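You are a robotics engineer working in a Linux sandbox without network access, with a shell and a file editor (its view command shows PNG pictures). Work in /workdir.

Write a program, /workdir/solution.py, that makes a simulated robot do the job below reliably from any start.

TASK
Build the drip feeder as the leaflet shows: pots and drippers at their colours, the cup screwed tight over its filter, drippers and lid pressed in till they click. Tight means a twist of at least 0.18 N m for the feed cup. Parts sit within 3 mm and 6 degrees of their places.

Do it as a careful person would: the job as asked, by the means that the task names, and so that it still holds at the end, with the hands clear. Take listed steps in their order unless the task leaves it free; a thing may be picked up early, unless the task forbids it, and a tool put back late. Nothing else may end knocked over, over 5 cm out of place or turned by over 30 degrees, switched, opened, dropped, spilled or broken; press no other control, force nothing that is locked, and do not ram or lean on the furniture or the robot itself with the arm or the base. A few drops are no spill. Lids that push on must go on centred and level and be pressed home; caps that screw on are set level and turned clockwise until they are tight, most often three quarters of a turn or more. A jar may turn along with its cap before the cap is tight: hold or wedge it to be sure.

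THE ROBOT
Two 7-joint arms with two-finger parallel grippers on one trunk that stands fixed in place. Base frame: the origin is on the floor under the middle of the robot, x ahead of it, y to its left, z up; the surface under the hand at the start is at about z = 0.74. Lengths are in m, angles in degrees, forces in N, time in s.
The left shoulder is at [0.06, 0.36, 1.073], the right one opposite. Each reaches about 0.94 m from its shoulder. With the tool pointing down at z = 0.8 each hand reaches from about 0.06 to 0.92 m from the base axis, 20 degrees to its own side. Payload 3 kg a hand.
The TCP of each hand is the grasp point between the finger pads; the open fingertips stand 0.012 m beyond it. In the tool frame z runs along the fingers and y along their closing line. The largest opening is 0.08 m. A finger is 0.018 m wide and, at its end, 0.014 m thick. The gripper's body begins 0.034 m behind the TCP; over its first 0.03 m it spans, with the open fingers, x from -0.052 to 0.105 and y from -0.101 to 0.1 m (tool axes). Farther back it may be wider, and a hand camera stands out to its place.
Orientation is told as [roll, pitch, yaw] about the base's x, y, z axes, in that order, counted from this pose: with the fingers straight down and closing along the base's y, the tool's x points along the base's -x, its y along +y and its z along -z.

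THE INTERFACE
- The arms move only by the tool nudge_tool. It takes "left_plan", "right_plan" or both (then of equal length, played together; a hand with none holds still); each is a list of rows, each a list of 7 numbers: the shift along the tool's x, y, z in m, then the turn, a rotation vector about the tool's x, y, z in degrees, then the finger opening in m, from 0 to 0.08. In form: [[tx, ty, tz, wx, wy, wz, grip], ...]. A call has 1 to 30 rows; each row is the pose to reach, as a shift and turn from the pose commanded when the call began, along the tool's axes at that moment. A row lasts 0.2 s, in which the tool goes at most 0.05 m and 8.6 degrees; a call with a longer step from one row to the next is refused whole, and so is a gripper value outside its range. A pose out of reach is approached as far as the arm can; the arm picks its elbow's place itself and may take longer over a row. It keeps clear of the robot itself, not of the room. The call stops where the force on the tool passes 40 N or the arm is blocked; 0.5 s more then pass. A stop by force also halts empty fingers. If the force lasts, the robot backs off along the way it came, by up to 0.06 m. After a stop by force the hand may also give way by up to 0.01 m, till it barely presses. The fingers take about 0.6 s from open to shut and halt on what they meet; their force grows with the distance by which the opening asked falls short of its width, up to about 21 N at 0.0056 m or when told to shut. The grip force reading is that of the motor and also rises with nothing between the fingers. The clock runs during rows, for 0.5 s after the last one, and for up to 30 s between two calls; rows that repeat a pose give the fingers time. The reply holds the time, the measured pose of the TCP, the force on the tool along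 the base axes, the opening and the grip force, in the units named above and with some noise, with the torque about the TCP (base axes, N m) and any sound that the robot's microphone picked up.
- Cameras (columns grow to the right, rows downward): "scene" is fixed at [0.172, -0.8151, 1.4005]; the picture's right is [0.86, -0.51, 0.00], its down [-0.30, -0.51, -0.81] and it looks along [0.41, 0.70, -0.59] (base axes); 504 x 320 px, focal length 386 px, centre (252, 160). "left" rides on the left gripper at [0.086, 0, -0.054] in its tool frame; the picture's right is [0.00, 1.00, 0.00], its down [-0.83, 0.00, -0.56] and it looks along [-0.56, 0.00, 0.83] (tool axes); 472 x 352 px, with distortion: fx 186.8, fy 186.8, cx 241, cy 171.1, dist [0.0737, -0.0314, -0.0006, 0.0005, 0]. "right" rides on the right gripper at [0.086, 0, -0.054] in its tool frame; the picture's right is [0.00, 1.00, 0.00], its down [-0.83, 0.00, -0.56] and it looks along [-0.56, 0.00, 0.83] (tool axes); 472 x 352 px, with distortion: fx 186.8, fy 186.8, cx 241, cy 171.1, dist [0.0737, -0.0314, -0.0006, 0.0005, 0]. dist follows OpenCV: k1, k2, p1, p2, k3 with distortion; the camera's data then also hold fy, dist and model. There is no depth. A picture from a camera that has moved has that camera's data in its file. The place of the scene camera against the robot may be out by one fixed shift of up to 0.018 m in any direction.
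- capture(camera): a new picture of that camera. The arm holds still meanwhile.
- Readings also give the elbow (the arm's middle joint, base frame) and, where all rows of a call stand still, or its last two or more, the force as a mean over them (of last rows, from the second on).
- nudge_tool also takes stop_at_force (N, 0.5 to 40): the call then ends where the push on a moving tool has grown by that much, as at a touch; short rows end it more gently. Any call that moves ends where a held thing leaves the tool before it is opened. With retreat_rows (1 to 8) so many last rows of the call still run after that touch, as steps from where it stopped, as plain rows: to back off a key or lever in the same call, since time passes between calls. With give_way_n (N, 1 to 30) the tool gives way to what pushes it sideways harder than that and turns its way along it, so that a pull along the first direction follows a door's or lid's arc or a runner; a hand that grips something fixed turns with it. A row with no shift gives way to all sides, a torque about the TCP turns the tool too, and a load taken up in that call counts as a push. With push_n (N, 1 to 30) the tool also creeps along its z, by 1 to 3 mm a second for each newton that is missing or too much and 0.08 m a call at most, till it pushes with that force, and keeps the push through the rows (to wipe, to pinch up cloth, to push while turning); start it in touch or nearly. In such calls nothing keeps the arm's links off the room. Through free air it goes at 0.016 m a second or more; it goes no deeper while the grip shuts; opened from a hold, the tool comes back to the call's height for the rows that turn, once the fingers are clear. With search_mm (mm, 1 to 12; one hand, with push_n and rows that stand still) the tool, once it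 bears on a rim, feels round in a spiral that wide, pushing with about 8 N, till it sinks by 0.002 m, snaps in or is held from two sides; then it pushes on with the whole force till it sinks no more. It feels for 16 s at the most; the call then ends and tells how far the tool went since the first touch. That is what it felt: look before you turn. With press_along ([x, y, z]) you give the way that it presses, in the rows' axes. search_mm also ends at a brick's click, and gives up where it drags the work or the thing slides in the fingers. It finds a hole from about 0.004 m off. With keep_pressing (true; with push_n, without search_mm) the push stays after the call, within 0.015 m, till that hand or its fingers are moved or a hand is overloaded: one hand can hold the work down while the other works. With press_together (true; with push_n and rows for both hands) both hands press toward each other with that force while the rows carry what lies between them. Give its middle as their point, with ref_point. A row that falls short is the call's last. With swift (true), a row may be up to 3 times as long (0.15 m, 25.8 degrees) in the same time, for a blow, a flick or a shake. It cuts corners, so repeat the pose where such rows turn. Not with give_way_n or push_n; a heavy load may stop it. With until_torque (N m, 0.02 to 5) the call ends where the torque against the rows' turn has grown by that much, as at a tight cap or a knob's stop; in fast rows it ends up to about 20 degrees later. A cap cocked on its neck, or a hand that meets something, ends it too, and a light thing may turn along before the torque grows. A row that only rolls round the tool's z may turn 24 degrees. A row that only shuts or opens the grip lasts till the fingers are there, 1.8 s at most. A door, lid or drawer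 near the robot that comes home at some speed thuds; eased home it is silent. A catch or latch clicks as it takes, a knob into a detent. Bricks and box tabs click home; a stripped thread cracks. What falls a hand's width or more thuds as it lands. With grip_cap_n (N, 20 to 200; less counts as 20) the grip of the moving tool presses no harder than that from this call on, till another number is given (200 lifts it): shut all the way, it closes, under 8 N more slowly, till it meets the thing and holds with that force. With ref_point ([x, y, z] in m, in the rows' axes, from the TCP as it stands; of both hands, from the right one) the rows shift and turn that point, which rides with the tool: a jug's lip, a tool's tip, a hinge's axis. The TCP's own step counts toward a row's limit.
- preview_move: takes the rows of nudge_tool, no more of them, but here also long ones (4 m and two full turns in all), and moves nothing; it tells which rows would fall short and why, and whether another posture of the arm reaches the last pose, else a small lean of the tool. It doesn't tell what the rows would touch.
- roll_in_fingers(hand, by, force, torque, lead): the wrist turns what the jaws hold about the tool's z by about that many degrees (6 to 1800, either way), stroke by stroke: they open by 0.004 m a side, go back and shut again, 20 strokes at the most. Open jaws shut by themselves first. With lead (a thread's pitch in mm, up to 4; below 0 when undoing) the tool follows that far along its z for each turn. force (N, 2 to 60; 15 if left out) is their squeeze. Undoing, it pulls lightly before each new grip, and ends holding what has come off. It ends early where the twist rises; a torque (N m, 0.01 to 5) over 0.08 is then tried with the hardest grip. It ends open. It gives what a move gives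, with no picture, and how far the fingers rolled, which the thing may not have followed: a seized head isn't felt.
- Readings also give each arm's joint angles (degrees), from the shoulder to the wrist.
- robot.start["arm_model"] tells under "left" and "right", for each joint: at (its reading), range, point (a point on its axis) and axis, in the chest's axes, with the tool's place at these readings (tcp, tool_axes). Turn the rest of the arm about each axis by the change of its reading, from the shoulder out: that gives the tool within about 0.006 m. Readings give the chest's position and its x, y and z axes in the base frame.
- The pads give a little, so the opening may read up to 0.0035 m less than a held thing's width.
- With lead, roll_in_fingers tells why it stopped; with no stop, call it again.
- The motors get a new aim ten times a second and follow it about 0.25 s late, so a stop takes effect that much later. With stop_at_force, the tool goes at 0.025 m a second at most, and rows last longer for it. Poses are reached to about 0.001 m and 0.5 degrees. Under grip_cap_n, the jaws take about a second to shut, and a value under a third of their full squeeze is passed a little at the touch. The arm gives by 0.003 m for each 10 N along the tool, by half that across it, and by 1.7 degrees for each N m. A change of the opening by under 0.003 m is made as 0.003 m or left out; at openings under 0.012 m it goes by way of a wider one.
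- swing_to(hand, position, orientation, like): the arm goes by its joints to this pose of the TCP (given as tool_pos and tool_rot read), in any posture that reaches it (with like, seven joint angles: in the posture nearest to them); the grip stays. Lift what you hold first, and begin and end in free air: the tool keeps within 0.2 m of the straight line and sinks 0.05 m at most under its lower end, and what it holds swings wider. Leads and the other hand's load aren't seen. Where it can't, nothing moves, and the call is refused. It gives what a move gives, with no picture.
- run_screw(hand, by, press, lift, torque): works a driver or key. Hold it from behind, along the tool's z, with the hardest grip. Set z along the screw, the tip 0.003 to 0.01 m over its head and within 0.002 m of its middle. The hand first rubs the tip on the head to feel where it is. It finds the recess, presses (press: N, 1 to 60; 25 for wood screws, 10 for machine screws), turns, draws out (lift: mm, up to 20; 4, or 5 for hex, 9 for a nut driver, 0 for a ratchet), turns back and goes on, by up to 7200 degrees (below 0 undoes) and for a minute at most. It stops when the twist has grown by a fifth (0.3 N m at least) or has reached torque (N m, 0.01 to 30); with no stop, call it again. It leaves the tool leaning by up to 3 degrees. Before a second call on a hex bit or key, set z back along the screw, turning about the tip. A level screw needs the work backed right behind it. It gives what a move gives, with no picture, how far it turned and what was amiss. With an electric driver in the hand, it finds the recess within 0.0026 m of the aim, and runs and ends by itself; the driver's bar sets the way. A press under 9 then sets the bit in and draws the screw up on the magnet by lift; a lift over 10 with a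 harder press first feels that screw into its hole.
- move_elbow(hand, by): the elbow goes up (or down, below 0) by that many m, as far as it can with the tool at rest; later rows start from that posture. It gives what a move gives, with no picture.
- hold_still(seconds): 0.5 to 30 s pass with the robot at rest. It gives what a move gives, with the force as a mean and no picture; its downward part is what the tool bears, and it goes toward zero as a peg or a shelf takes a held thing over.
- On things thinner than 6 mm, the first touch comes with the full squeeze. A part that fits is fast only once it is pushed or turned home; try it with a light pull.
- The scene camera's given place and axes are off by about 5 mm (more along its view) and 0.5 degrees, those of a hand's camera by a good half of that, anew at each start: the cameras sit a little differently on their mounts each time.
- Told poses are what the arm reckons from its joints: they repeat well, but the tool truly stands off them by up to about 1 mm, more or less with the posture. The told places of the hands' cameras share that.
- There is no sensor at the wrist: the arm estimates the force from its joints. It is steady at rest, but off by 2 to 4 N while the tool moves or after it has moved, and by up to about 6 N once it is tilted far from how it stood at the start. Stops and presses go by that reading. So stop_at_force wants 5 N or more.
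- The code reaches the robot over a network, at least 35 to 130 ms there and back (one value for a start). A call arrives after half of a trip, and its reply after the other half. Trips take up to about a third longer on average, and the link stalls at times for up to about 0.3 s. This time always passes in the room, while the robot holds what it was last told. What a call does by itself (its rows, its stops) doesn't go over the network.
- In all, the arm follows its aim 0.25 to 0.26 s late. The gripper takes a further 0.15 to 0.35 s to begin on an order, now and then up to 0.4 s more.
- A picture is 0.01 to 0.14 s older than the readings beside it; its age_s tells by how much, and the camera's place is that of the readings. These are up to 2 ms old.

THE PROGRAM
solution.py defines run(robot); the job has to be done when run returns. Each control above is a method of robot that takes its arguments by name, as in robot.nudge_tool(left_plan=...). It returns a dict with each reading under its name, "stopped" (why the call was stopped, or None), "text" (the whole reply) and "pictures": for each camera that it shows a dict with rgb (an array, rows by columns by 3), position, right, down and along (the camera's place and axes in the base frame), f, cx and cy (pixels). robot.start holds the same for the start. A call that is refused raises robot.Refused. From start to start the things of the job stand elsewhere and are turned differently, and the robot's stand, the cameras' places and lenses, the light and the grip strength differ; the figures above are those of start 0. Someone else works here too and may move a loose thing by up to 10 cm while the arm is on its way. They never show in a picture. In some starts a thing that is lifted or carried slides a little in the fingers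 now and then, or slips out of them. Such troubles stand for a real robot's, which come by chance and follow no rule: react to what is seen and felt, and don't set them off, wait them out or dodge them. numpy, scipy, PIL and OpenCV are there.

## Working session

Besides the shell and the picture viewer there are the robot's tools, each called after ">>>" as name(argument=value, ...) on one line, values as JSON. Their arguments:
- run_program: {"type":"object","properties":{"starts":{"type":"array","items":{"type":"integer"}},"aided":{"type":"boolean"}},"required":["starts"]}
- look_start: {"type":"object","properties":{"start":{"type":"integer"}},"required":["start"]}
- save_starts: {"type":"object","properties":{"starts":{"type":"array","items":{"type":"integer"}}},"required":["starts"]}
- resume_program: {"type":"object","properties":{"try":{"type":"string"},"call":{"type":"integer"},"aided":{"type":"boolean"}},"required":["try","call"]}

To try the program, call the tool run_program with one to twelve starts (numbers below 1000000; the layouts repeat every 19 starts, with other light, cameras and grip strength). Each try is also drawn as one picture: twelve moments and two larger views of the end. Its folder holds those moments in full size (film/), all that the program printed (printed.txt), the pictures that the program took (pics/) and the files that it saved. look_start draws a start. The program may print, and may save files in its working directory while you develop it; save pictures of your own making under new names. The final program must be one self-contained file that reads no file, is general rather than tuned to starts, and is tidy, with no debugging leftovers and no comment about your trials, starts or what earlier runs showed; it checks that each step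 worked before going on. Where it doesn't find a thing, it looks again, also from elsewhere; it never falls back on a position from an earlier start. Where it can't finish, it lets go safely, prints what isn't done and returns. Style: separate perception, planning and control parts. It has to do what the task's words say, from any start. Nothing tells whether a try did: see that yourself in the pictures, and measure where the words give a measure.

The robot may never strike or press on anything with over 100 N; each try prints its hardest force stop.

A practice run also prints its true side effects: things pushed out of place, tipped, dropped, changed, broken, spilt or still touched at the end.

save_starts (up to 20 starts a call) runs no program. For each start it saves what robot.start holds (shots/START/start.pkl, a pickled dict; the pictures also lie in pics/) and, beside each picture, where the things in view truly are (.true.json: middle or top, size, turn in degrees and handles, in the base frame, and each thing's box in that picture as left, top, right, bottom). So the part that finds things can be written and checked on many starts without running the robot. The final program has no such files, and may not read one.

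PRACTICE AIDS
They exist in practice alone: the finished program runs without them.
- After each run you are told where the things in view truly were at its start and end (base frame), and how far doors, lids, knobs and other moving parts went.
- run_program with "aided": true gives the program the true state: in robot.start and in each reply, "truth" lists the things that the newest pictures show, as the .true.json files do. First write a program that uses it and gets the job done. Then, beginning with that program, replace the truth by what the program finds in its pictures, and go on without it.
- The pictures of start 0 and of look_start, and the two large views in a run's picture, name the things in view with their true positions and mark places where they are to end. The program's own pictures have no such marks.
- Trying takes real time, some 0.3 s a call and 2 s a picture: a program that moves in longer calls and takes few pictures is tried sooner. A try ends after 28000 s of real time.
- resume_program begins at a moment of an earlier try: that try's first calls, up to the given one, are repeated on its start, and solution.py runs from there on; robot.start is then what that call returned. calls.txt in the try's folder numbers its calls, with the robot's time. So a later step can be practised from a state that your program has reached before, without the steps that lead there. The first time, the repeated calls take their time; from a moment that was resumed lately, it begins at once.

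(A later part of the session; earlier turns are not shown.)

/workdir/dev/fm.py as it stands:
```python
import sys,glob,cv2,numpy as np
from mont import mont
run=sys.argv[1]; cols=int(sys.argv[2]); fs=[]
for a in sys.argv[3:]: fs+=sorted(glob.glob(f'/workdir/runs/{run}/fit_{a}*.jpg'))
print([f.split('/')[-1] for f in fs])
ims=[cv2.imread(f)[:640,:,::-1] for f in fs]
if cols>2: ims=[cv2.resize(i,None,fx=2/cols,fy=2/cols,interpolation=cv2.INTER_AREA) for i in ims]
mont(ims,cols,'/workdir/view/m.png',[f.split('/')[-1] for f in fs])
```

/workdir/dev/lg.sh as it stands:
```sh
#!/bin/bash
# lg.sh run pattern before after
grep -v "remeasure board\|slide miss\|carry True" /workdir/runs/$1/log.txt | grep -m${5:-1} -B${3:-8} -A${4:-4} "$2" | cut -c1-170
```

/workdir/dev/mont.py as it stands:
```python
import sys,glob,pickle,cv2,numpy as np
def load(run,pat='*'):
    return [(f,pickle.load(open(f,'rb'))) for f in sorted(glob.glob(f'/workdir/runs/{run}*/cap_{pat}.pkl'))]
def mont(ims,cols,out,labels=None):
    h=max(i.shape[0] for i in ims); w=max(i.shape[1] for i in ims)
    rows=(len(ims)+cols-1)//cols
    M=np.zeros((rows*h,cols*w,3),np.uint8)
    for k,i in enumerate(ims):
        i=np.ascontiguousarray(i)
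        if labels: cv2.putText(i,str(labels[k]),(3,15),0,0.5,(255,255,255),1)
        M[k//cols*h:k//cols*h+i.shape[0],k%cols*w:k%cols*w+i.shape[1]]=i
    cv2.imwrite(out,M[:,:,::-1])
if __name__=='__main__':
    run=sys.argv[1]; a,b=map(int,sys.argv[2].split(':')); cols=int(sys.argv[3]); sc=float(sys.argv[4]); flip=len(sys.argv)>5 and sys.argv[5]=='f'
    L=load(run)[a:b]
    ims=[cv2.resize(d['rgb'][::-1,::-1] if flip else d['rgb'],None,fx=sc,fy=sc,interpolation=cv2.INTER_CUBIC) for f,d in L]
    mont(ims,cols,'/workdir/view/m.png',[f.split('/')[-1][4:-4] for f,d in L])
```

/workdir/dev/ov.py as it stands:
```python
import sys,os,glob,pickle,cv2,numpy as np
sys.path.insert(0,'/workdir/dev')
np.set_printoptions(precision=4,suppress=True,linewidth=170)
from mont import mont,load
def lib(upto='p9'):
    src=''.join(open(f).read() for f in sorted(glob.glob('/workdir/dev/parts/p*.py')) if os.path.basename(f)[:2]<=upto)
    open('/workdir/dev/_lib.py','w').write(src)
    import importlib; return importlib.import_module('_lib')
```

```bash
cd /workdir; for s in 42 53; do echo == $s; dev/lg.sh 022_start$s "stand is not seen" 10 14; done; echo; for s in 39 41 42 48 53 55 56; do echo "== $s"; cut -c1-150 runs/022_start$s/printed.txt; grep -c "carry False" runs/022_start$s/log.txt; grep "posture off\|NOROUTE\|NOSWING" runs/022_start$s/log.txt | cut -c1-200; tail -1 runs/022_start$s/log.txt; done
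```

```text
== 42
[190 300s]   held yellow pot shares [0.72,0.72] d [0.5,-0.0,-0.4] [0.0,0.2,-0.0] ERR[1.1,0.4,2.4] tilt 0.5/1
[190 300s]   remeasure stand True 0.87 0.48 [-0.1,0.2,0.0] [0.1,-0.0,0.1] [749.4,-99.6,773.8]
[194 307s]     nudge 7.0 [0.7338, -0.1833, 0.8096] [0.7, 0.6, 0.4] 0.0521 stopped in row 12 (right hand): TOUCH
[199 312s]   seated yellow pot True 0.53 0.06 [0.9,0.8,0.1] 0.0 ERR[0.5,0.4,0.7] tilt 0.3/0
[199 312s] PRINT fitted the yellow pot
[199 312s] PLAN rail right c5.7 tilt18 lean18 w16/30 final=True 5.5s
[206 322s]   settle rail 0.82 0.0 [0.3,1.3,-1.1] ERR[1.2,0.9,0.7] tilt 0.1/0
[209 324s]   settle rail 0.78 0.0 [-0.1,-0.3,0.3] ERR[1.1,0.6,1.0] tilt 0.1/0
[219 340s]   held rail shares [0.6,0.61] d [0.7,0.5,-1.0] [-0.3,-0.6,0.1] ERR[1.4,1.2,1.6] tilt 0.9/1
[219 340s]   remeasure stand False 0.38 0.18 [2.7,-0.6,0.0] [-0.2,-0.0,-1.6] [749.4,-99.6,773.8]
[219 340s] PRINT rail: the stand is not seen where it was
[223 343s]   held rail shares [0.61,0.62] d [0.6,0.1,-0.4] [-0.2,0.1,0.1] ERR[1.1,-0.2,1.6] tilt 0.6/1
[223 343s]   remeasure stand True 0.47 0.24 [1.2,-0.1,0.0] [-0.1,-0.0,-0.8] [750.6,-99.7,773.8]
[226 346s]   held rail shares [0.59,0.59] d [0.5,0.1,-0.3] [-0.4,0.1,-0.0] ERR[0.3,-0.3,1.8] tilt 0.3/2
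[226 346s]   remeasure stand True 0.9 0.63 [-1.5,0.9,-0.1] [0.1,-0.0,1.0] [749.0,-98.8,773.8]
[230 352s]     nudge 7.0 [0.7472, -0.1331, 0.8878] [0.5, 0.6, -0.9] 0.0151 stopped in row 6 (right hand): TOUCH
[231 354s]     nudge 12.0 [0.747, -0.1335, 0.8873] [-1.8, -3.6, 1.8] 0.0151 stopped in row 8 (right hand): TOUCH
[236 360s]     nudge 7.0 [0.749, -0.1324, 0.8894] [0.0, -0.3, -0.4] 0.0151 stopped in row 4 (right hand): TOUCH
[237 362s]     nudge 12.0 [0.7487, -0.1329, 0.8891] [0.7, -0.6, 0.1] 0.0151 stopped in row 8 (right hand): TOUCH
[241 368s]     nudge 7.0 [0.746, -0.1342, 0.8857] [1.6, -1.9, -0.6] 0.0151 stopped in row 6 (right hand): TOUCH
[248 378s]   seated rail True 0.82 0.74 [-0.7,-0.9,-0.1] 0.7 ERR[1.0,1.1,1.2] tilt 0.8/1
[248 378s] PRINT fitted the rail
[248 378s] PLAN red dripper left c6.3 tilt13 lean90 w21/35 final=False 7.4s
[257 398s]   settle red dripper 0.64 0.0 [1.9,-0.4,-0.1] ERR[2.2,-2.2,0.6] tilt 77.0/77
[260 400s]   settle red dripper 0.59 0.0 [0.0,0.2,0.2] ERR[2.2,-2.0,0.7] tilt 77.0/77
== 53
[168 236s]   held yellow pot shares [0.76,0.75] d [0.2,0.0,-0.1] [0.2,-0.2,-0.1] ERR[-0.2,0.1,1.3] tilt 0.3/1
[168 236s]   remeasure stand True 0.78 0.42 [0.4,0.5,0.6] [0.1,-0.1,0.0] [748.8,-149.5,773.4]
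[172 241s]     nudge 7.0 [0.7288, -0.2348, 0.8239] [1.0, -0.9, -4.1] 0.0521 stopped in row 6 (right hand): TOUCH
[179 253s]   seated yellow pot True 0.81 0.13 [-0.5,0.1,0.3] 0.2 ERR[-0.2,0.5,0.5] tilt 0.2/0
[179 253s] PRINT fitted the yellow pot
[179 253s] PLAN rail right c5.7 tilt18 lean18 w16/30 final=True 2.3s
[187 264s]   settle rail 0.83 0.0 [-1.2,-0.5,0.7] ERR[-1.5,-0.5,0.1] tilt 0.0/0
[190 266s]   settle rail 0.8 0.0 [0.1,-0.0,0.2] ERR[-1.4,-0.5,0.3] tilt 0.0/0
[200 281s]   held rail shares [0.58,0.57] d [-0.5,-0.3,-0.3] [-0.1,0.2,0.1] ERR[-1.6,-0.3,0.9] tilt 0.8/1
[200 281s]   remeasure stand False 0.36 0.19 [1.9,-2.6,-0.3] [-0.3,-0.1,-1.8] [748.8,-149.5,773.4]
[200 281s] PRINT rail: the stand is not seen where it was
[204 284s]   held rail shares [0.6,0.57] d [-0.3,-0.1,-0.1] [-0.2,0.1,0.1] ERR[-1.3,-0.4,0.9] tilt 0.6/1
[204 284s]   remeasure stand True 0.38 0.19 [2.3,-2.9,-0.0] [-0.2,-0.0,-2.2] [751.2,-152.5,773.4]
[207 287s]   held rail shares [0.55,0.64] d [0.6,-0.2,0.6] [0.2,1.6,0.1] ERR[-2.2,-0.3,1.3] tilt 1.6/4
[207 287s]   remeasure stand True 0.81 0.63 [-4.3,2.3,-0.5] [0.1,-0.1,2.2] [746.9,-150.2,772.8]
[217 300s]   seated rail True 0.81 0.77 [-0.5,-0.9,-0.1] 0.4 ERR[-1.3,0.0,0.4] tilt 0.9/1
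[217 300s] PRINT fitted the rail
[217 300s] PLAN red dripper left c5.8 tilt37 lean40 w21/27 final=True 4.5s
[226 317s]   settle red dripper 0.85 0.0 [-1.1,3.9,0.2] ERR[0.6,4.4,0.5] tilt 77.0/77
[229 320s]   settle red dripper 0.84 0.0 [0.1,-0.3,0.3] ERR[0.6,4.1,0.8] tilt 77.0/77
[240 338s]   held red dripper shares [0.55,0.56] d [1.7,0.5,0.3] [-0.8,0.0,0.6] ERR[-0.6,4.0,0.4] tilt 2.0/3
[240 338s]   remeasure rail True 0.75 0.67 [-0.7,4.2,-0.0] [-0.0,0.1,0.1] ERR[-2.0,4.3,0.3] tilt 0.8/1
[243 341s]   held red dripper shares [0.58,0.65] d [0.0,-0.0,-0.1] [-0.3,0.0,0.3] ERR[-1.7,4.3,0.2] tilt 1.0/2
[243 341s]   remeasure rail True 0.62 0.49 [-0.3,0.1,0.3] [0.1,0.0,-0.2] ERR[-2.3,4.3,0.5] tilt 0.8/1
[247 347s]     nudge 7.0 [0.747, -0.0582, 0.919] [-1.3, -1.5, 2.0] 0.0208 stopped in row 9 (left hand): TOUCH

== 39
red pot: it is no longer where it was
3
[494 817s] END real 847 cpu 66 MB 196
== 41
green pot: it stuck 14 mm over its seat
1
[487 835s] END real 828 cpu 66 MB 196
== 42
yellow pot: there is no room for the hand
yellow pot: there is no room for the hand
rail: the stand is not seen where it was
filter: there is no room for the hand
3
[626 1072s] END real 1057 cpu 94 MB 195
== 48
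red dripper: it stuck 12 mm over its seat
lid: the grasp failed, -0 mm short and 0 mm wide
lid: it is no longer where it was
0
[499 847s] END real 889 cpu 63 MB 198
== 53
yellow pot: it slipped out of the fingers
rail: the stand is not seen where it was
yellow dripper: it slipped out of the fingers
yellow dripper: it slipped out of the fingers
2
[575 953s] END real 916 cpu 79 MB 198
== 55
3
[452 785s] END real 804 cpu 55 MB 196
== 56
red pot: it slipped out of the fingers
lid: it slipped out of the fingers
1
[565 964s] END real 948 cpu 79 MB 198
```

```bash
cd /workdir; python3 dev/fm.py 022_start42 2 218_base 222_base 225_base 218_held
```

```text
['fit_218_base.jpg', 'fit_222_base.jpg', 'fit_225_base.jpg', 'fit_218_held.jpg']
```

View /workdir/view/m.png

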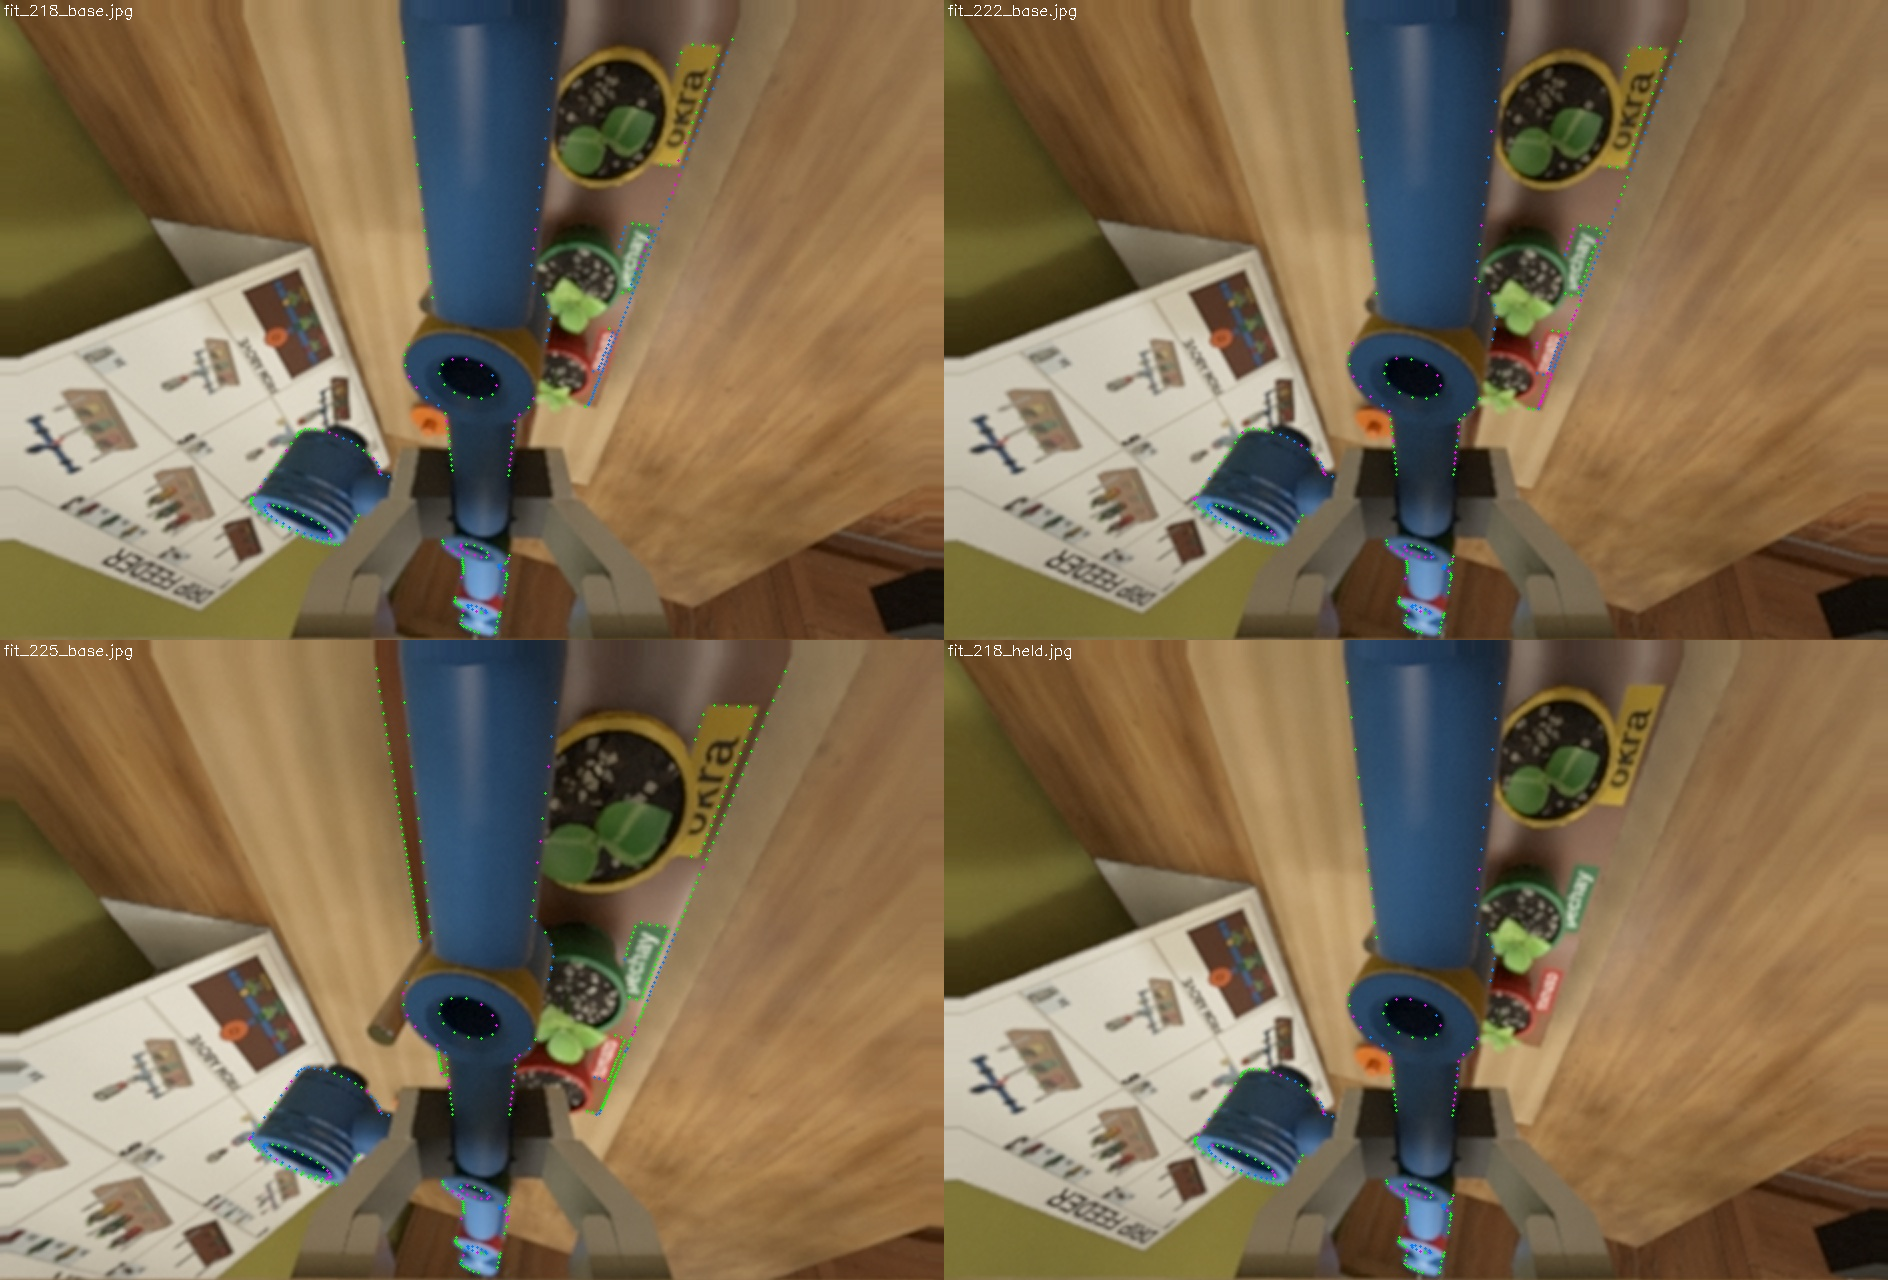

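```bash
cd /workdir; echo == 41; dev/lg.sh 022_start41 "stuck" 14 16; echo == 48; dev/lg.sh 022_start48 "stuck" 14 16; echo == 42; dev/lg.sh 022_start42 "no room" 5 4 3
```

```text
== 41
[76 106s]   held red pot shares [0.82,0.82] d [0.5,0.1,-0.3] [-0.1,-0.1,-0.0] ERR[0.7,1.2,2.7] tilt 0.5/0
[76 106s]   remeasure stand True 0.87 0.57 [0.3,0.4,0.2] [-0.1,-0.1,0.1] [748.7,-99.5,773.8]
[84 118s]   seated red pot True 0.58 0.07 [1.0,-0.5,0.1] 0.1 ERR[0.6,0.6,0.3] tilt 0.4/0
[84 118s] PRINT fitted the red pot
[84 118s] PLAN green pot right c1.1 tilt0 lean0 w54/68 final=True 3.0s
[91 132s]   settle green pot 0.74 0.0 [1.2,0.7,-1.0] ERR[2.4,-0.1,0.7] tilt 0.0/0
[94 134s]   settle green pot 0.49 0.0 [-0.9,-0.3,-2.3] ERR[1.4,-0.4,-1.6] tilt 0.0/0
[105 153s]   held green pot shares [0.59,0.6] d [-2.8,-0.6,-0.6] [0.5,-0.4,0.0] ERR[0.3,-0.5,-0.6] tilt 0.6/0
[105 153s]   remeasure stand True 0.89 0.88 [1.3,-1.4,-0.3] [0.4,0.1,-0.3] [750.0,-101.0,773.5]
[108 155s]   held green pot shares [0.61,0.62] d [0.2,-0.1,-0.2] [-0.2,-0.1,0.0] ERR[0.7,-1.1,-0.9] tilt 0.2/0
[108 155s]   remeasure stand True 0.81 0.56 [-0.2,-0.4,-0.2] [0.1,0.2,0.1] [749.7,-101.4,773.3]
[112 161s]     nudge 7.0 [0.7359, -0.1032, 0.8228] [2.1, -1.4, -0.7] 0.0529 stopped in row 7 (right hand): TOUCH
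[113 163s]     nudge 12.0 [0.736, -0.103, 0.8227] [1.0, -0.7, -0.5] 0.0529 stopped in row 9 (right hand): TOUCH
[114 180s]     nudge 9.0 [0.7365, -0.1031, 0.822] [-0.8, 1.1, 9.0] 0.0529 the right tool went since the first touch: [0.0006, 0.0001, -0.0006]
[114 180s] PRINT green pot: it stuck 14 mm over its seat
[121 191s]   held green pot shares [0.59,0.68] d [2.9,-0.2,-1.7] [0.6,1.1,0.0] ERR[-0.2,-1.8,1.3] tilt 1.0/6
[121 191s]   remeasure stand True 0.94 0.88 [-1.1,0.4,-0.2] [-0.0,-0.2,-0.0] [748.7,-100.9,773.2]
[124 194s]   held green pot shares [0.54,0.65] d [0.2,0.1,-0.7] [-0.0,1.1,0.0] ERR[-0.9,-1.4,1.6] tilt 1.1/5
[124 194s]   remeasure stand True 0.92 0.69 [-0.3,-0.1,0.2] [-0.0,-0.0,-0.0] [748.4,-101.0,773.4]
[128 200s]     nudge 7.0 [0.733, -0.1007, 0.8072] [0.3, -0.4, 0.1] 0.0529 stopped in row 10 (right hand): TOUCH
[133 206s]   seated green pot True 0.85 0.11 [0.8,0.3,0.1] 0.1 ERR[0.5,-1.0,0.4] tilt 0.2/0
[133 206s] PRINT fitted the green pot
[133 206s] PLAN yellow pot right c2.3 tilt10 lean10 w54/68 final=True 3.4s
[139 217s]   settle yellow pot 0.88 0.0 [2.1,-0.4,-0.1] ERR[1.3,0.2,0.4] tilt 0.0/0
[142 220s]   settle yellow pot 0.79 0.0 [0.3,-0.3,-0.3] ERR[1.7,-0.1,0.2] tilt 0.0/0
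[154 243s]   held yellow pot shares [0.88,0.87] d [-0.6,0.3,-1.6] [0.3,-0.3,0.1] ERR[0.6,-1.9,2.1] tilt 0.6/0
[154 243s]   remeasure stand True 0.81 0.64 [1.0,0.5,0.3] [0.0,-0.1,-0.0] [749.3,-100.5,773.7]
[157 246s]   held yellow pot shares [0.89,0.89] d [0.0,0.0,-0.3] [0.2,0.1,0.0] ERR[0.5,-1.9,1.7] tilt 0.4/0
[157 246s]   remeasure stand True 0.84 0.45 [-0.2,-0.8,-0.0] [-0.0,-0.1,-0.1] [749.2,-101.2,773.6]
[167 259s]   seated yellow pot True 0.67 0.08 [0.4,-0.3,0.1] 0.1 ERR[0.9,-1.3,0.2] tilt 0.4/0
[167 259s] PRINT fitted the yellow pot
== 48
[185 270s]     nudge 7.0 [0.6732, -0.1007, 0.8802] [1.4, 2.4, 0.1] 0.0148 stopped in row 7 (right hand): TOUCH
[192 280s]     nudge 7.0 [0.6748, -0.1026, 0.8818] [-0.3, 3.5, -0.6] 0.0148 stopped in row 5 (right hand): TOUCH
[198 289s]   seated rail True 0.64 0.73 [0.8,-1.3,-0.1] 0.2 ERR[-1.1,-1.4,-0.1] tilt 1.0/1
[198 289s] PRINT fitted the rail
[198 289s] PLAN red dripper left c1.4 tilt0 lean0 w21/35 final=True 10.0s
[207 308s]   settle red dripper 0.95 0.0 [-4.6,5.2,8.6] ERR[-0.2,3.5,-0.3] tilt 0.0/0
[210 311s]   settle red dripper 0.92 0.0 [-0.2,0.1,0.0] ERR[-0.4,3.6,-0.3] tilt 0.0/0
[220 326s]   held red dripper shares [0.63,0.94] d [-3.2,2.2,0.1] [-5.0,0.1,-0.0] ERR[-1.3,2.5,-0.4] tilt 6.1/6
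[220 326s]   remeasure rail True 0.88 0.7 [-0.6,3.7,0.0] [-0.1,-0.1,0.0] ERR[-1.6,2.4,-0.1] tilt 1.1/1
[223 329s]   held red dripper shares [0.79,0.54] d [-0.2,-0.0,0.1] [0.1,-0.2,0.0] ERR[-1.6,2.0,-0.9] tilt 1.1/1
[223 329s]   remeasure rail True 0.78 0.58 [0.0,0.4,0.5] [-0.1,0.1,-0.1] ERR[-1.6,2.7,0.4] tilt 1.0/1
[227 335s]     nudge 7.0 [0.6475, -0.0111, 0.9188] [2.0, -1.6, -2.3] 0.0209 stopped in row 10 (left hand): TOUCH
[228 339s]     nudge 12.0 [0.6479, -0.0112, 0.913] [3.4, -2.7, -2.0] 0.0209 stopped in row 14 (left hand): TOUCH
[229 353s]     nudge 9.0 [0.6462, -0.0156, 0.9099] [2.8, -1.6, -1.9] 0.0209 the left tool went since the first touch: [-0.0016, -0.004, -0.0029] stopped in row 3 (left ha
[229 353s] PRINT red dripper: it stuck 12 mm over its seat
[235 360s]   held red dripper shares [0.85,0.93] d [0.5,-0.8,-0.5] [1.1,0.7,0.0] ERR[-2.0,1.1,-0.2] tilt 0.7/2
[235 360s]   remeasure rail True 0.89 0.64 [-1.2,0.0,0.1] [0.0,0.0,0.4] ERR[-1.8,2.9,0.4] tilt 0.9/1
[238 362s]   held red dripper shares [0.78,0.8] d [0.0,-0.1,-0.0] [0.4,0.3,-0.0] ERR[-2.4,0.9,-0.1] tilt 0.7/1
[238 362s]   remeasure rail True 0.86 0.57 [-0.5,0.0,0.2] [0.2,0.1,-0.1] ERR[-2.2,2.9,0.6] tilt 0.8/1
[242 368s]     nudge 7.0 [0.6434, -0.0104, 0.9252] [1.5, -0.8, -1.9] 0.0209 stopped in row 8 (left hand): TOUCH
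[243 373s]     nudge 12.0 [0.645, -0.0105, 0.9115] [3.2, -1.2, -1.8] 0.0209 stopped in row 20 (left hand): TOUCH
[244 391s]     nudge 9.0 [0.6461, -0.0143, 0.8953] [0.9, -0.3, 1.5] 0.0209 the left tool went since the first touch: [0.001, -0.0037, -0.0163] stopped in row 3 (left hand
[251 401s]   remeasure rail True 0.79 0.75 [3.7,0.8,-0.3] [-0.2,-0.0,0.1] ERR[1.5,3.7,0.4] tilt 0.9/1
[256 412s]     nudge 28.0 [0.647, -0.0125, 0.9067] [-5.9, 5.9, 21.9] 0.0 heard: snap
[262 419s]   seated red dripper True 0.88 0.09 [0.6,0.1,0.1] 0.0 ERR[2.0,3.5,-0.4] tilt 0.9/1
[262 419s] PRINT fitted the red dripper
[262 419s] PLAN green dripper right c5.8 tilt27 lean50 w21/35 final=True 4.7s
[271 436s]   settle green dripper 0.88 0.0 [0.4,1.5,0.8] ERR[-0.0,0.8,0.3] tilt 77.0/77
[274 438s]   settle green dripper 0.89 0.0 [-0.1,0.0,0.1] ERR[-0.1,0.8,0.3] tilt 77.0/77
[285 459s]   held green dripper shares [0.77,0.79] d [0.7,-0.3,-0.4] [0.1,0.3,-0.0] ERR[0.0,-0.8,-0.2] tilt 0.3/1
[285 459s]   remeasure rail True 0.91 0.38 [-1.7,-4.8,-0.3] [-0.1,-0.1,0.1] ERR[-0.2,-1.0,0.1] tilt 0.9/1
== 42
[127 188s] PLAN yellow pot left c4.5 tilt20 lean20 w54/68 final=True 3.0s
[136 206s]   settle yellow pot 0.87 0.0 [0.7,0.0,-0.2] ERR[1.3,-0.3,0.4] tilt 0.0/0
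[139 208s]   settle yellow pot 0.94 0.0 [-0.1,0.2,0.4] ERR[1.2,-0.1,0.8] tilt 0.0/0
[151 234s]   held yellow pot shares [0.83,0.83] d [0.2,-0.3,-0.1] [0.1,-0.0,-0.0] ERR[-0.8,-3.9,2.0] tilt 0.4/0
[151 234s]   remeasure stand True 0.96 0.65 [-0.9,-4.6,-0.0] [0.0,0.0,0.2] [747.1,-104.3,774.1]
[151 234s] PRINT yellow pot: there is no room for the hand
[151 234s] PRINT yellow pot: there is no room for the hand
[156 249s]   held yellow pot shares [0.92,0.92] d [-0.0,0.2,-0.0] [-0.1,0.1,0.0] ERR[-0.7,-0.8,1.2] tilt 0.1/0
[159 254s]     nudge 7.0 [0.5345, -0.1005, 0.7941] [-0.6, -0.6, 0.9] 0.0526 stopped in row 6 (left hand): TOUCH
[164 259s]   settle yellow pot 0.94 0.0 [-0.6,-0.2,-0.9] ERR[0.6,-1.0,0.4] tilt 0.0/0
[164 259s] PLAN yellow pot right c1.1 tilt0 lean0 w54/68 final=True 3.2s
--
[500 820s]     nudge 28.0 [0.7489, -0.1829, 0.9065] [-4.7, -1.1, 20.6] 0.0 heard: snap
[506 827s]   seated yellow dripper True 0.86 0.09 [0.4,0.2,0.0] 0.2 ERR[0.3,-0.8,-0.9] tilt 0.9/1
[506 827s] PRINT fitted the yellow dripper
[506 827s] PLAN filter left c4.1 tilt45 lean30 w34/48 final=True 2.3s
[515 843s]   settle filter 0.82 0.1 [-2.1,-2.4,-2.4] ERR[-1.8,-2.8,-1.9] tilt 83.8/75
[515 843s] PRINT filter: there is no room for the hand
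[515 843s] PLAN filter left c5.1 tilt44 lean40 w34/48 final=True 2.2s
[519 848s]   settle filter 0.84 0.1 [0.2,-0.0,-0.3] ERR[-1.6,-2.8,-2.2] tilt 83.6/75
[522 851s]   settle filter 0.77 0.1 [-0.1,0.1,1.7] ERR[-1.7,-2.7,-0.5] tilt 83.1/75
[532 870s]   held filter shares [0.58,0.56] d [-1.9,0.1,-0.2] [0.0,0.0,-0.1] ERR[4.6,-1.5,1.1] tilt 0.7/10
```

```bash
cd /workdir; grep -h -B3 "left the tool" runs/0[12][0-9]_start*/log.txt | grep -v "slide miss\|remeasure board" | cut -c1-150 | head -90
```

```text
[93 131s]   settle green pot 0.88 0.0 [-0.1,-0.1,0.3] ERR[1.4,-0.2,0.8] tilt 0.1/0
[97 139s]     nudge [0.526, 0.1186, 0.8416] [0.8, -0.8, 0.4] 0.0429 stopped in row 7 (right hand): the held thing left the tool
--
[139 206s]     nudge [0.6795, 0.2922, 0.8846] [-0.8, 0.1, -0.2] 0.0086 stopped in row 4 (left hand): the held thing left the tool
--
[91 122s]   settle green pot 0.73 0.0 [-0.1,-0.1,0.5] ERR[-1.8,-0.5,0.6] tilt 0.0/0
[95 130s]     nudge [0.6358, 0.073, 0.8314] [-1.3, -1.2, -1.0] 0.0254 stopped in row 6 (right hand): the held thing left the tool
--
[151 204s]     nudge [0.5821, 0.1556, 0.8579] [-1.2, -1.6, -3.8] 0.0386 stopped in row 5 (right hand): the held thing left the tool
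--
[326 470s]     swing [0.6122, -0.4592, 0.9281] [0.6, 0.6, -0.4] 0.0 heard: thud stopped (right hand): the held thing left the tool
--
[250 382s]     swing [0.5473, -0.3404, 0.9448] [3.3, -1.3, 1.0] 0.0 heard: thud stopped (right hand): the held thing left the tool
--
[250 402s] EXP lifted 7 green dripper light 1 0.0215 13.9
[251 403s]     nudge [0.3615, -0.0851, 0.902] [-0.4, -0.2, 2.2] 0.017 stopped in row 4 (left hand): the held thing left the tool
--
[309 504s]     nudge [0.436, 0.0058, 0.9304] [1.2, -1.0, 1.5] 0.0166 heard: thud stopped in row 8 (left hand): the held thing left the tool
--
[427 699s] EXP lifted 13 green dripper light 1 0.0211 14.1
[430 704s]     nudge [0.4371, 0.118, 0.9301] [0.4, -1.0, 2.3] 0.0166 heard: thud, thud, thud stopped in row 6 (left hand): the held thing left the too
--
[457 749s] EXP lifted 14 green dripper light 0 0.0207 32.4
[460 757s]     nudge [0.4367, -0.1224, 0.9298] [-1.4, -1.1, -0.6] 0.0 heard: thud stopped in row 5 (right hand): the held thing left the tool
--
[72 108s]     nudge [0.5911, -0.2493, 0.9304] [0.7, -1.4, -1.3] 0.0165 heard: thud, thud, thud stopped in row 8 (right hand): the held thing left the 
--
[107 166s]     nudge [0.4411, -0.0378, 0.9297] [0.7, -0.2, -0.4] 0.0 heard: thud stopped in row 7 (left hand): the held thing left the tool
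--
[131 185s]       carry True [0.581,0.155,0.92] [-0.0,0.0,0.0,-0.0,0.0,0.0,-0.0]
[132 189s]     nudge [0.606, 0.0054, 0.901] [2.3, -0.2, -2.9] 0.0 heard: thud stopped in row 16 (right hand): the held thing left the tool
--
[333 495s]       carry True [0.816,-0.337,0.971] [0.0,0.0,-0.0,-0.0,0.0,0.0,-0.0]
[334 501s]       carry True [0.712,-0.283,0.987] [-13.0,1.0,15.0,-0.0,-7.0,0.0,5.0]
[335 507s]       carry True [0.557,-0.252,0.97] [-24.0,0.0,24.0,-0.0,-0.0,0.0,-0.0]
[336 510s]     nudge [0.5563, -0.2503, 0.8449] [1.6, -0.4, 0.7] 0.0 heard: thud stopped in row 8 (right hand): the held thing left the tool
--
[359 544s]     nudge [0.481, -0.2127, 0.9196] [2.1, -0.2, -1.3] 0.0 heard: thud stopped in row 5 (right hand): the held thing left the tool
--
[63 93s]     nudge [0.4496, -0.0046, 0.8816] [0.4, 0.2, 0.8] 0.0327 heard: thud stopped in row 10 (left hand): the held thing left the tool
--
[516 898s]     nudge [0.7206, 0.2787, 0.9697] [-0.7, 0.8, 0.6] 0.0 heard: thud stopped in row 7 (left hand): the held thing left the tool
```

```bash
cd /workdir; cat dev/rp.py; cat dev/r7.py; ls runs | tr '\n' ' '
```

```text
import pickle,glob,numpy as np,cv2
from ov import lib,mont
L=lib()
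def r(x,k=1e3,d=1): return str((np.asarray(x,float)*k).round(d).tolist()).replace(' ','')
class Run:
    def __init__(s,name):
        s.name=name; s.d=d=pickle.load(open(f'/workdir/runs/{name}/rec.pkl','rb')); st=d['start']; s.rec=d['rec']
        s.cams={}
        for h in L.HANDS:
            c=L.Camera(st['pictures'][h],L.tool_pose(st[h+'_tool_pos'],st[h+'_tool_rot']))
            if h in d['cams']: c.error,c.balance=d['cams'][h]
            s.cams[h]=c
        s.scene=L.Scene(L.Thing('stand',L.stand_shape(L.COLOURS),'mahogany',np.eye(4)),L.COLOURS)
        s.by={t.name:t for t in (s.scene.stand,s.scene.board,s.scene.leaflet,*s.scene.parts)}
    def view(s,n):
        e=s.d['views'][n]; v=L.View.__new__(L.View); v.camera=s.cams[e['hand']]; v.told=e['told']; v.tool=v.told@L.inverse(v.camera.mount)
        v.fingers=L.Thing('fingers',L.finger_shape(e['opening']),pose=v.tool); v.rgb=cv2.imdecode(e['png'],1).astype(np.float32); v.maps={}; v.n=n; v.hand=e['hand']; return v
    def get(s,e):
        return s.by[e['name']].at(e['pose']),[s.view(n) for n in e['views']],[s.by[n].at(p) for n,p in e['others'] if p is not None]
def truth(e,name=None):
    name=name or e['name']
    for n,t in e['truth'].items():
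        if all(w in n for w in name.split()) and (name!='cup' or 'lid' not in n) and 'centre' in t: return t
def runs(*pats): return [Run(p.split('/')[-2]) for pat in pats for p in sorted(glob.glob(f'/workdir/runs/{pat}/rec.pkl'))]
def draw(things,v,others=(),sc=2,crop=None):
    im=cv2.resize((255*(v.rgb.clip(0,255)/255)**.75).astype(np.uint8),None,fx=sc,fy=sc,interpolation=cv2.INTER_CUBIC)
    for t in things:
        e=L.Edges(t,v,[o for o in others if o.name!=t.name],2)
        for a,tr,u in zip(v.project(L.carry(t.pose,e.points)),e.trust,e.support()):
            cv2.circle(im,tuple(int(c) for c in ((a+.5)*sc-.5).round()),1,(0,255,0) if u>.5 else (255,0,255) if tr>.3 else (0,128,255),-1)
    if crop:
        c=v.project(things[0].middle); x=int(np.clip(c[0]*sc-crop[0]/2,0,im.shape[1]-crop[0])); y=int(np.clip(c[1]*sc-crop[1]/2,0,im.shape[0]-crop[1])); im=im[y:y+crop[1],x:x+crop[0]]
    return im
from rp import *
import sys,time,resource
bad=n=0
for R in runs(*sys.argv[1:]):
    for e in R.rec:
        if e['kind']=='search':
            e['pose']=None; p,vs,oth=R.get(e); t=truth(e); f=L.search(p,vs,oth); n+=1
            d=lambda pose: None if pose is None or t is None else int(1000*np.linalg.norm(p.at(pose).middle-t['centre']))
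            a,b=d(e['found']),d(None if f is None else f.pose)
            if (a is None)!=(b is None) or (b or 0)>6: print(R.name,vs[-1].n,len(vs),p.name,a,b,None if f is None else round(f.share,2),flush=True)
print(n,resource.getrusage(0).ru_maxrss//1024)
002_start1 003_start11 004_start11 005_start1 006_start1 007_start1 008_start8 009_start8 010_start8 011_start8 012_start22 013_start19 013_start23 013_start24 013_start25 013_start28 013_start30 013_start32 013_start33 013_start35 013_start37 014_start3 015_start1 016_start14 016_start3 016_start4 016_start6 017_start14 018_start14 019_start38 019_start40 019_start42 019_start43 019_start44 019_start46 019_start47 019_start49 019_start51 019_start52 019_start53 019_start54 020_start39 020_start41 020_start42 020_start45 020_start46 020_start47 020_start48 020_start49 020_start50 020_start53 020_start54 020_start55 021_start46 021_start51 021_start53 021_start55 022_start39 022_start41 022_start42 022_start46 022_start48 022_start53 022_start55 022_start56 
```

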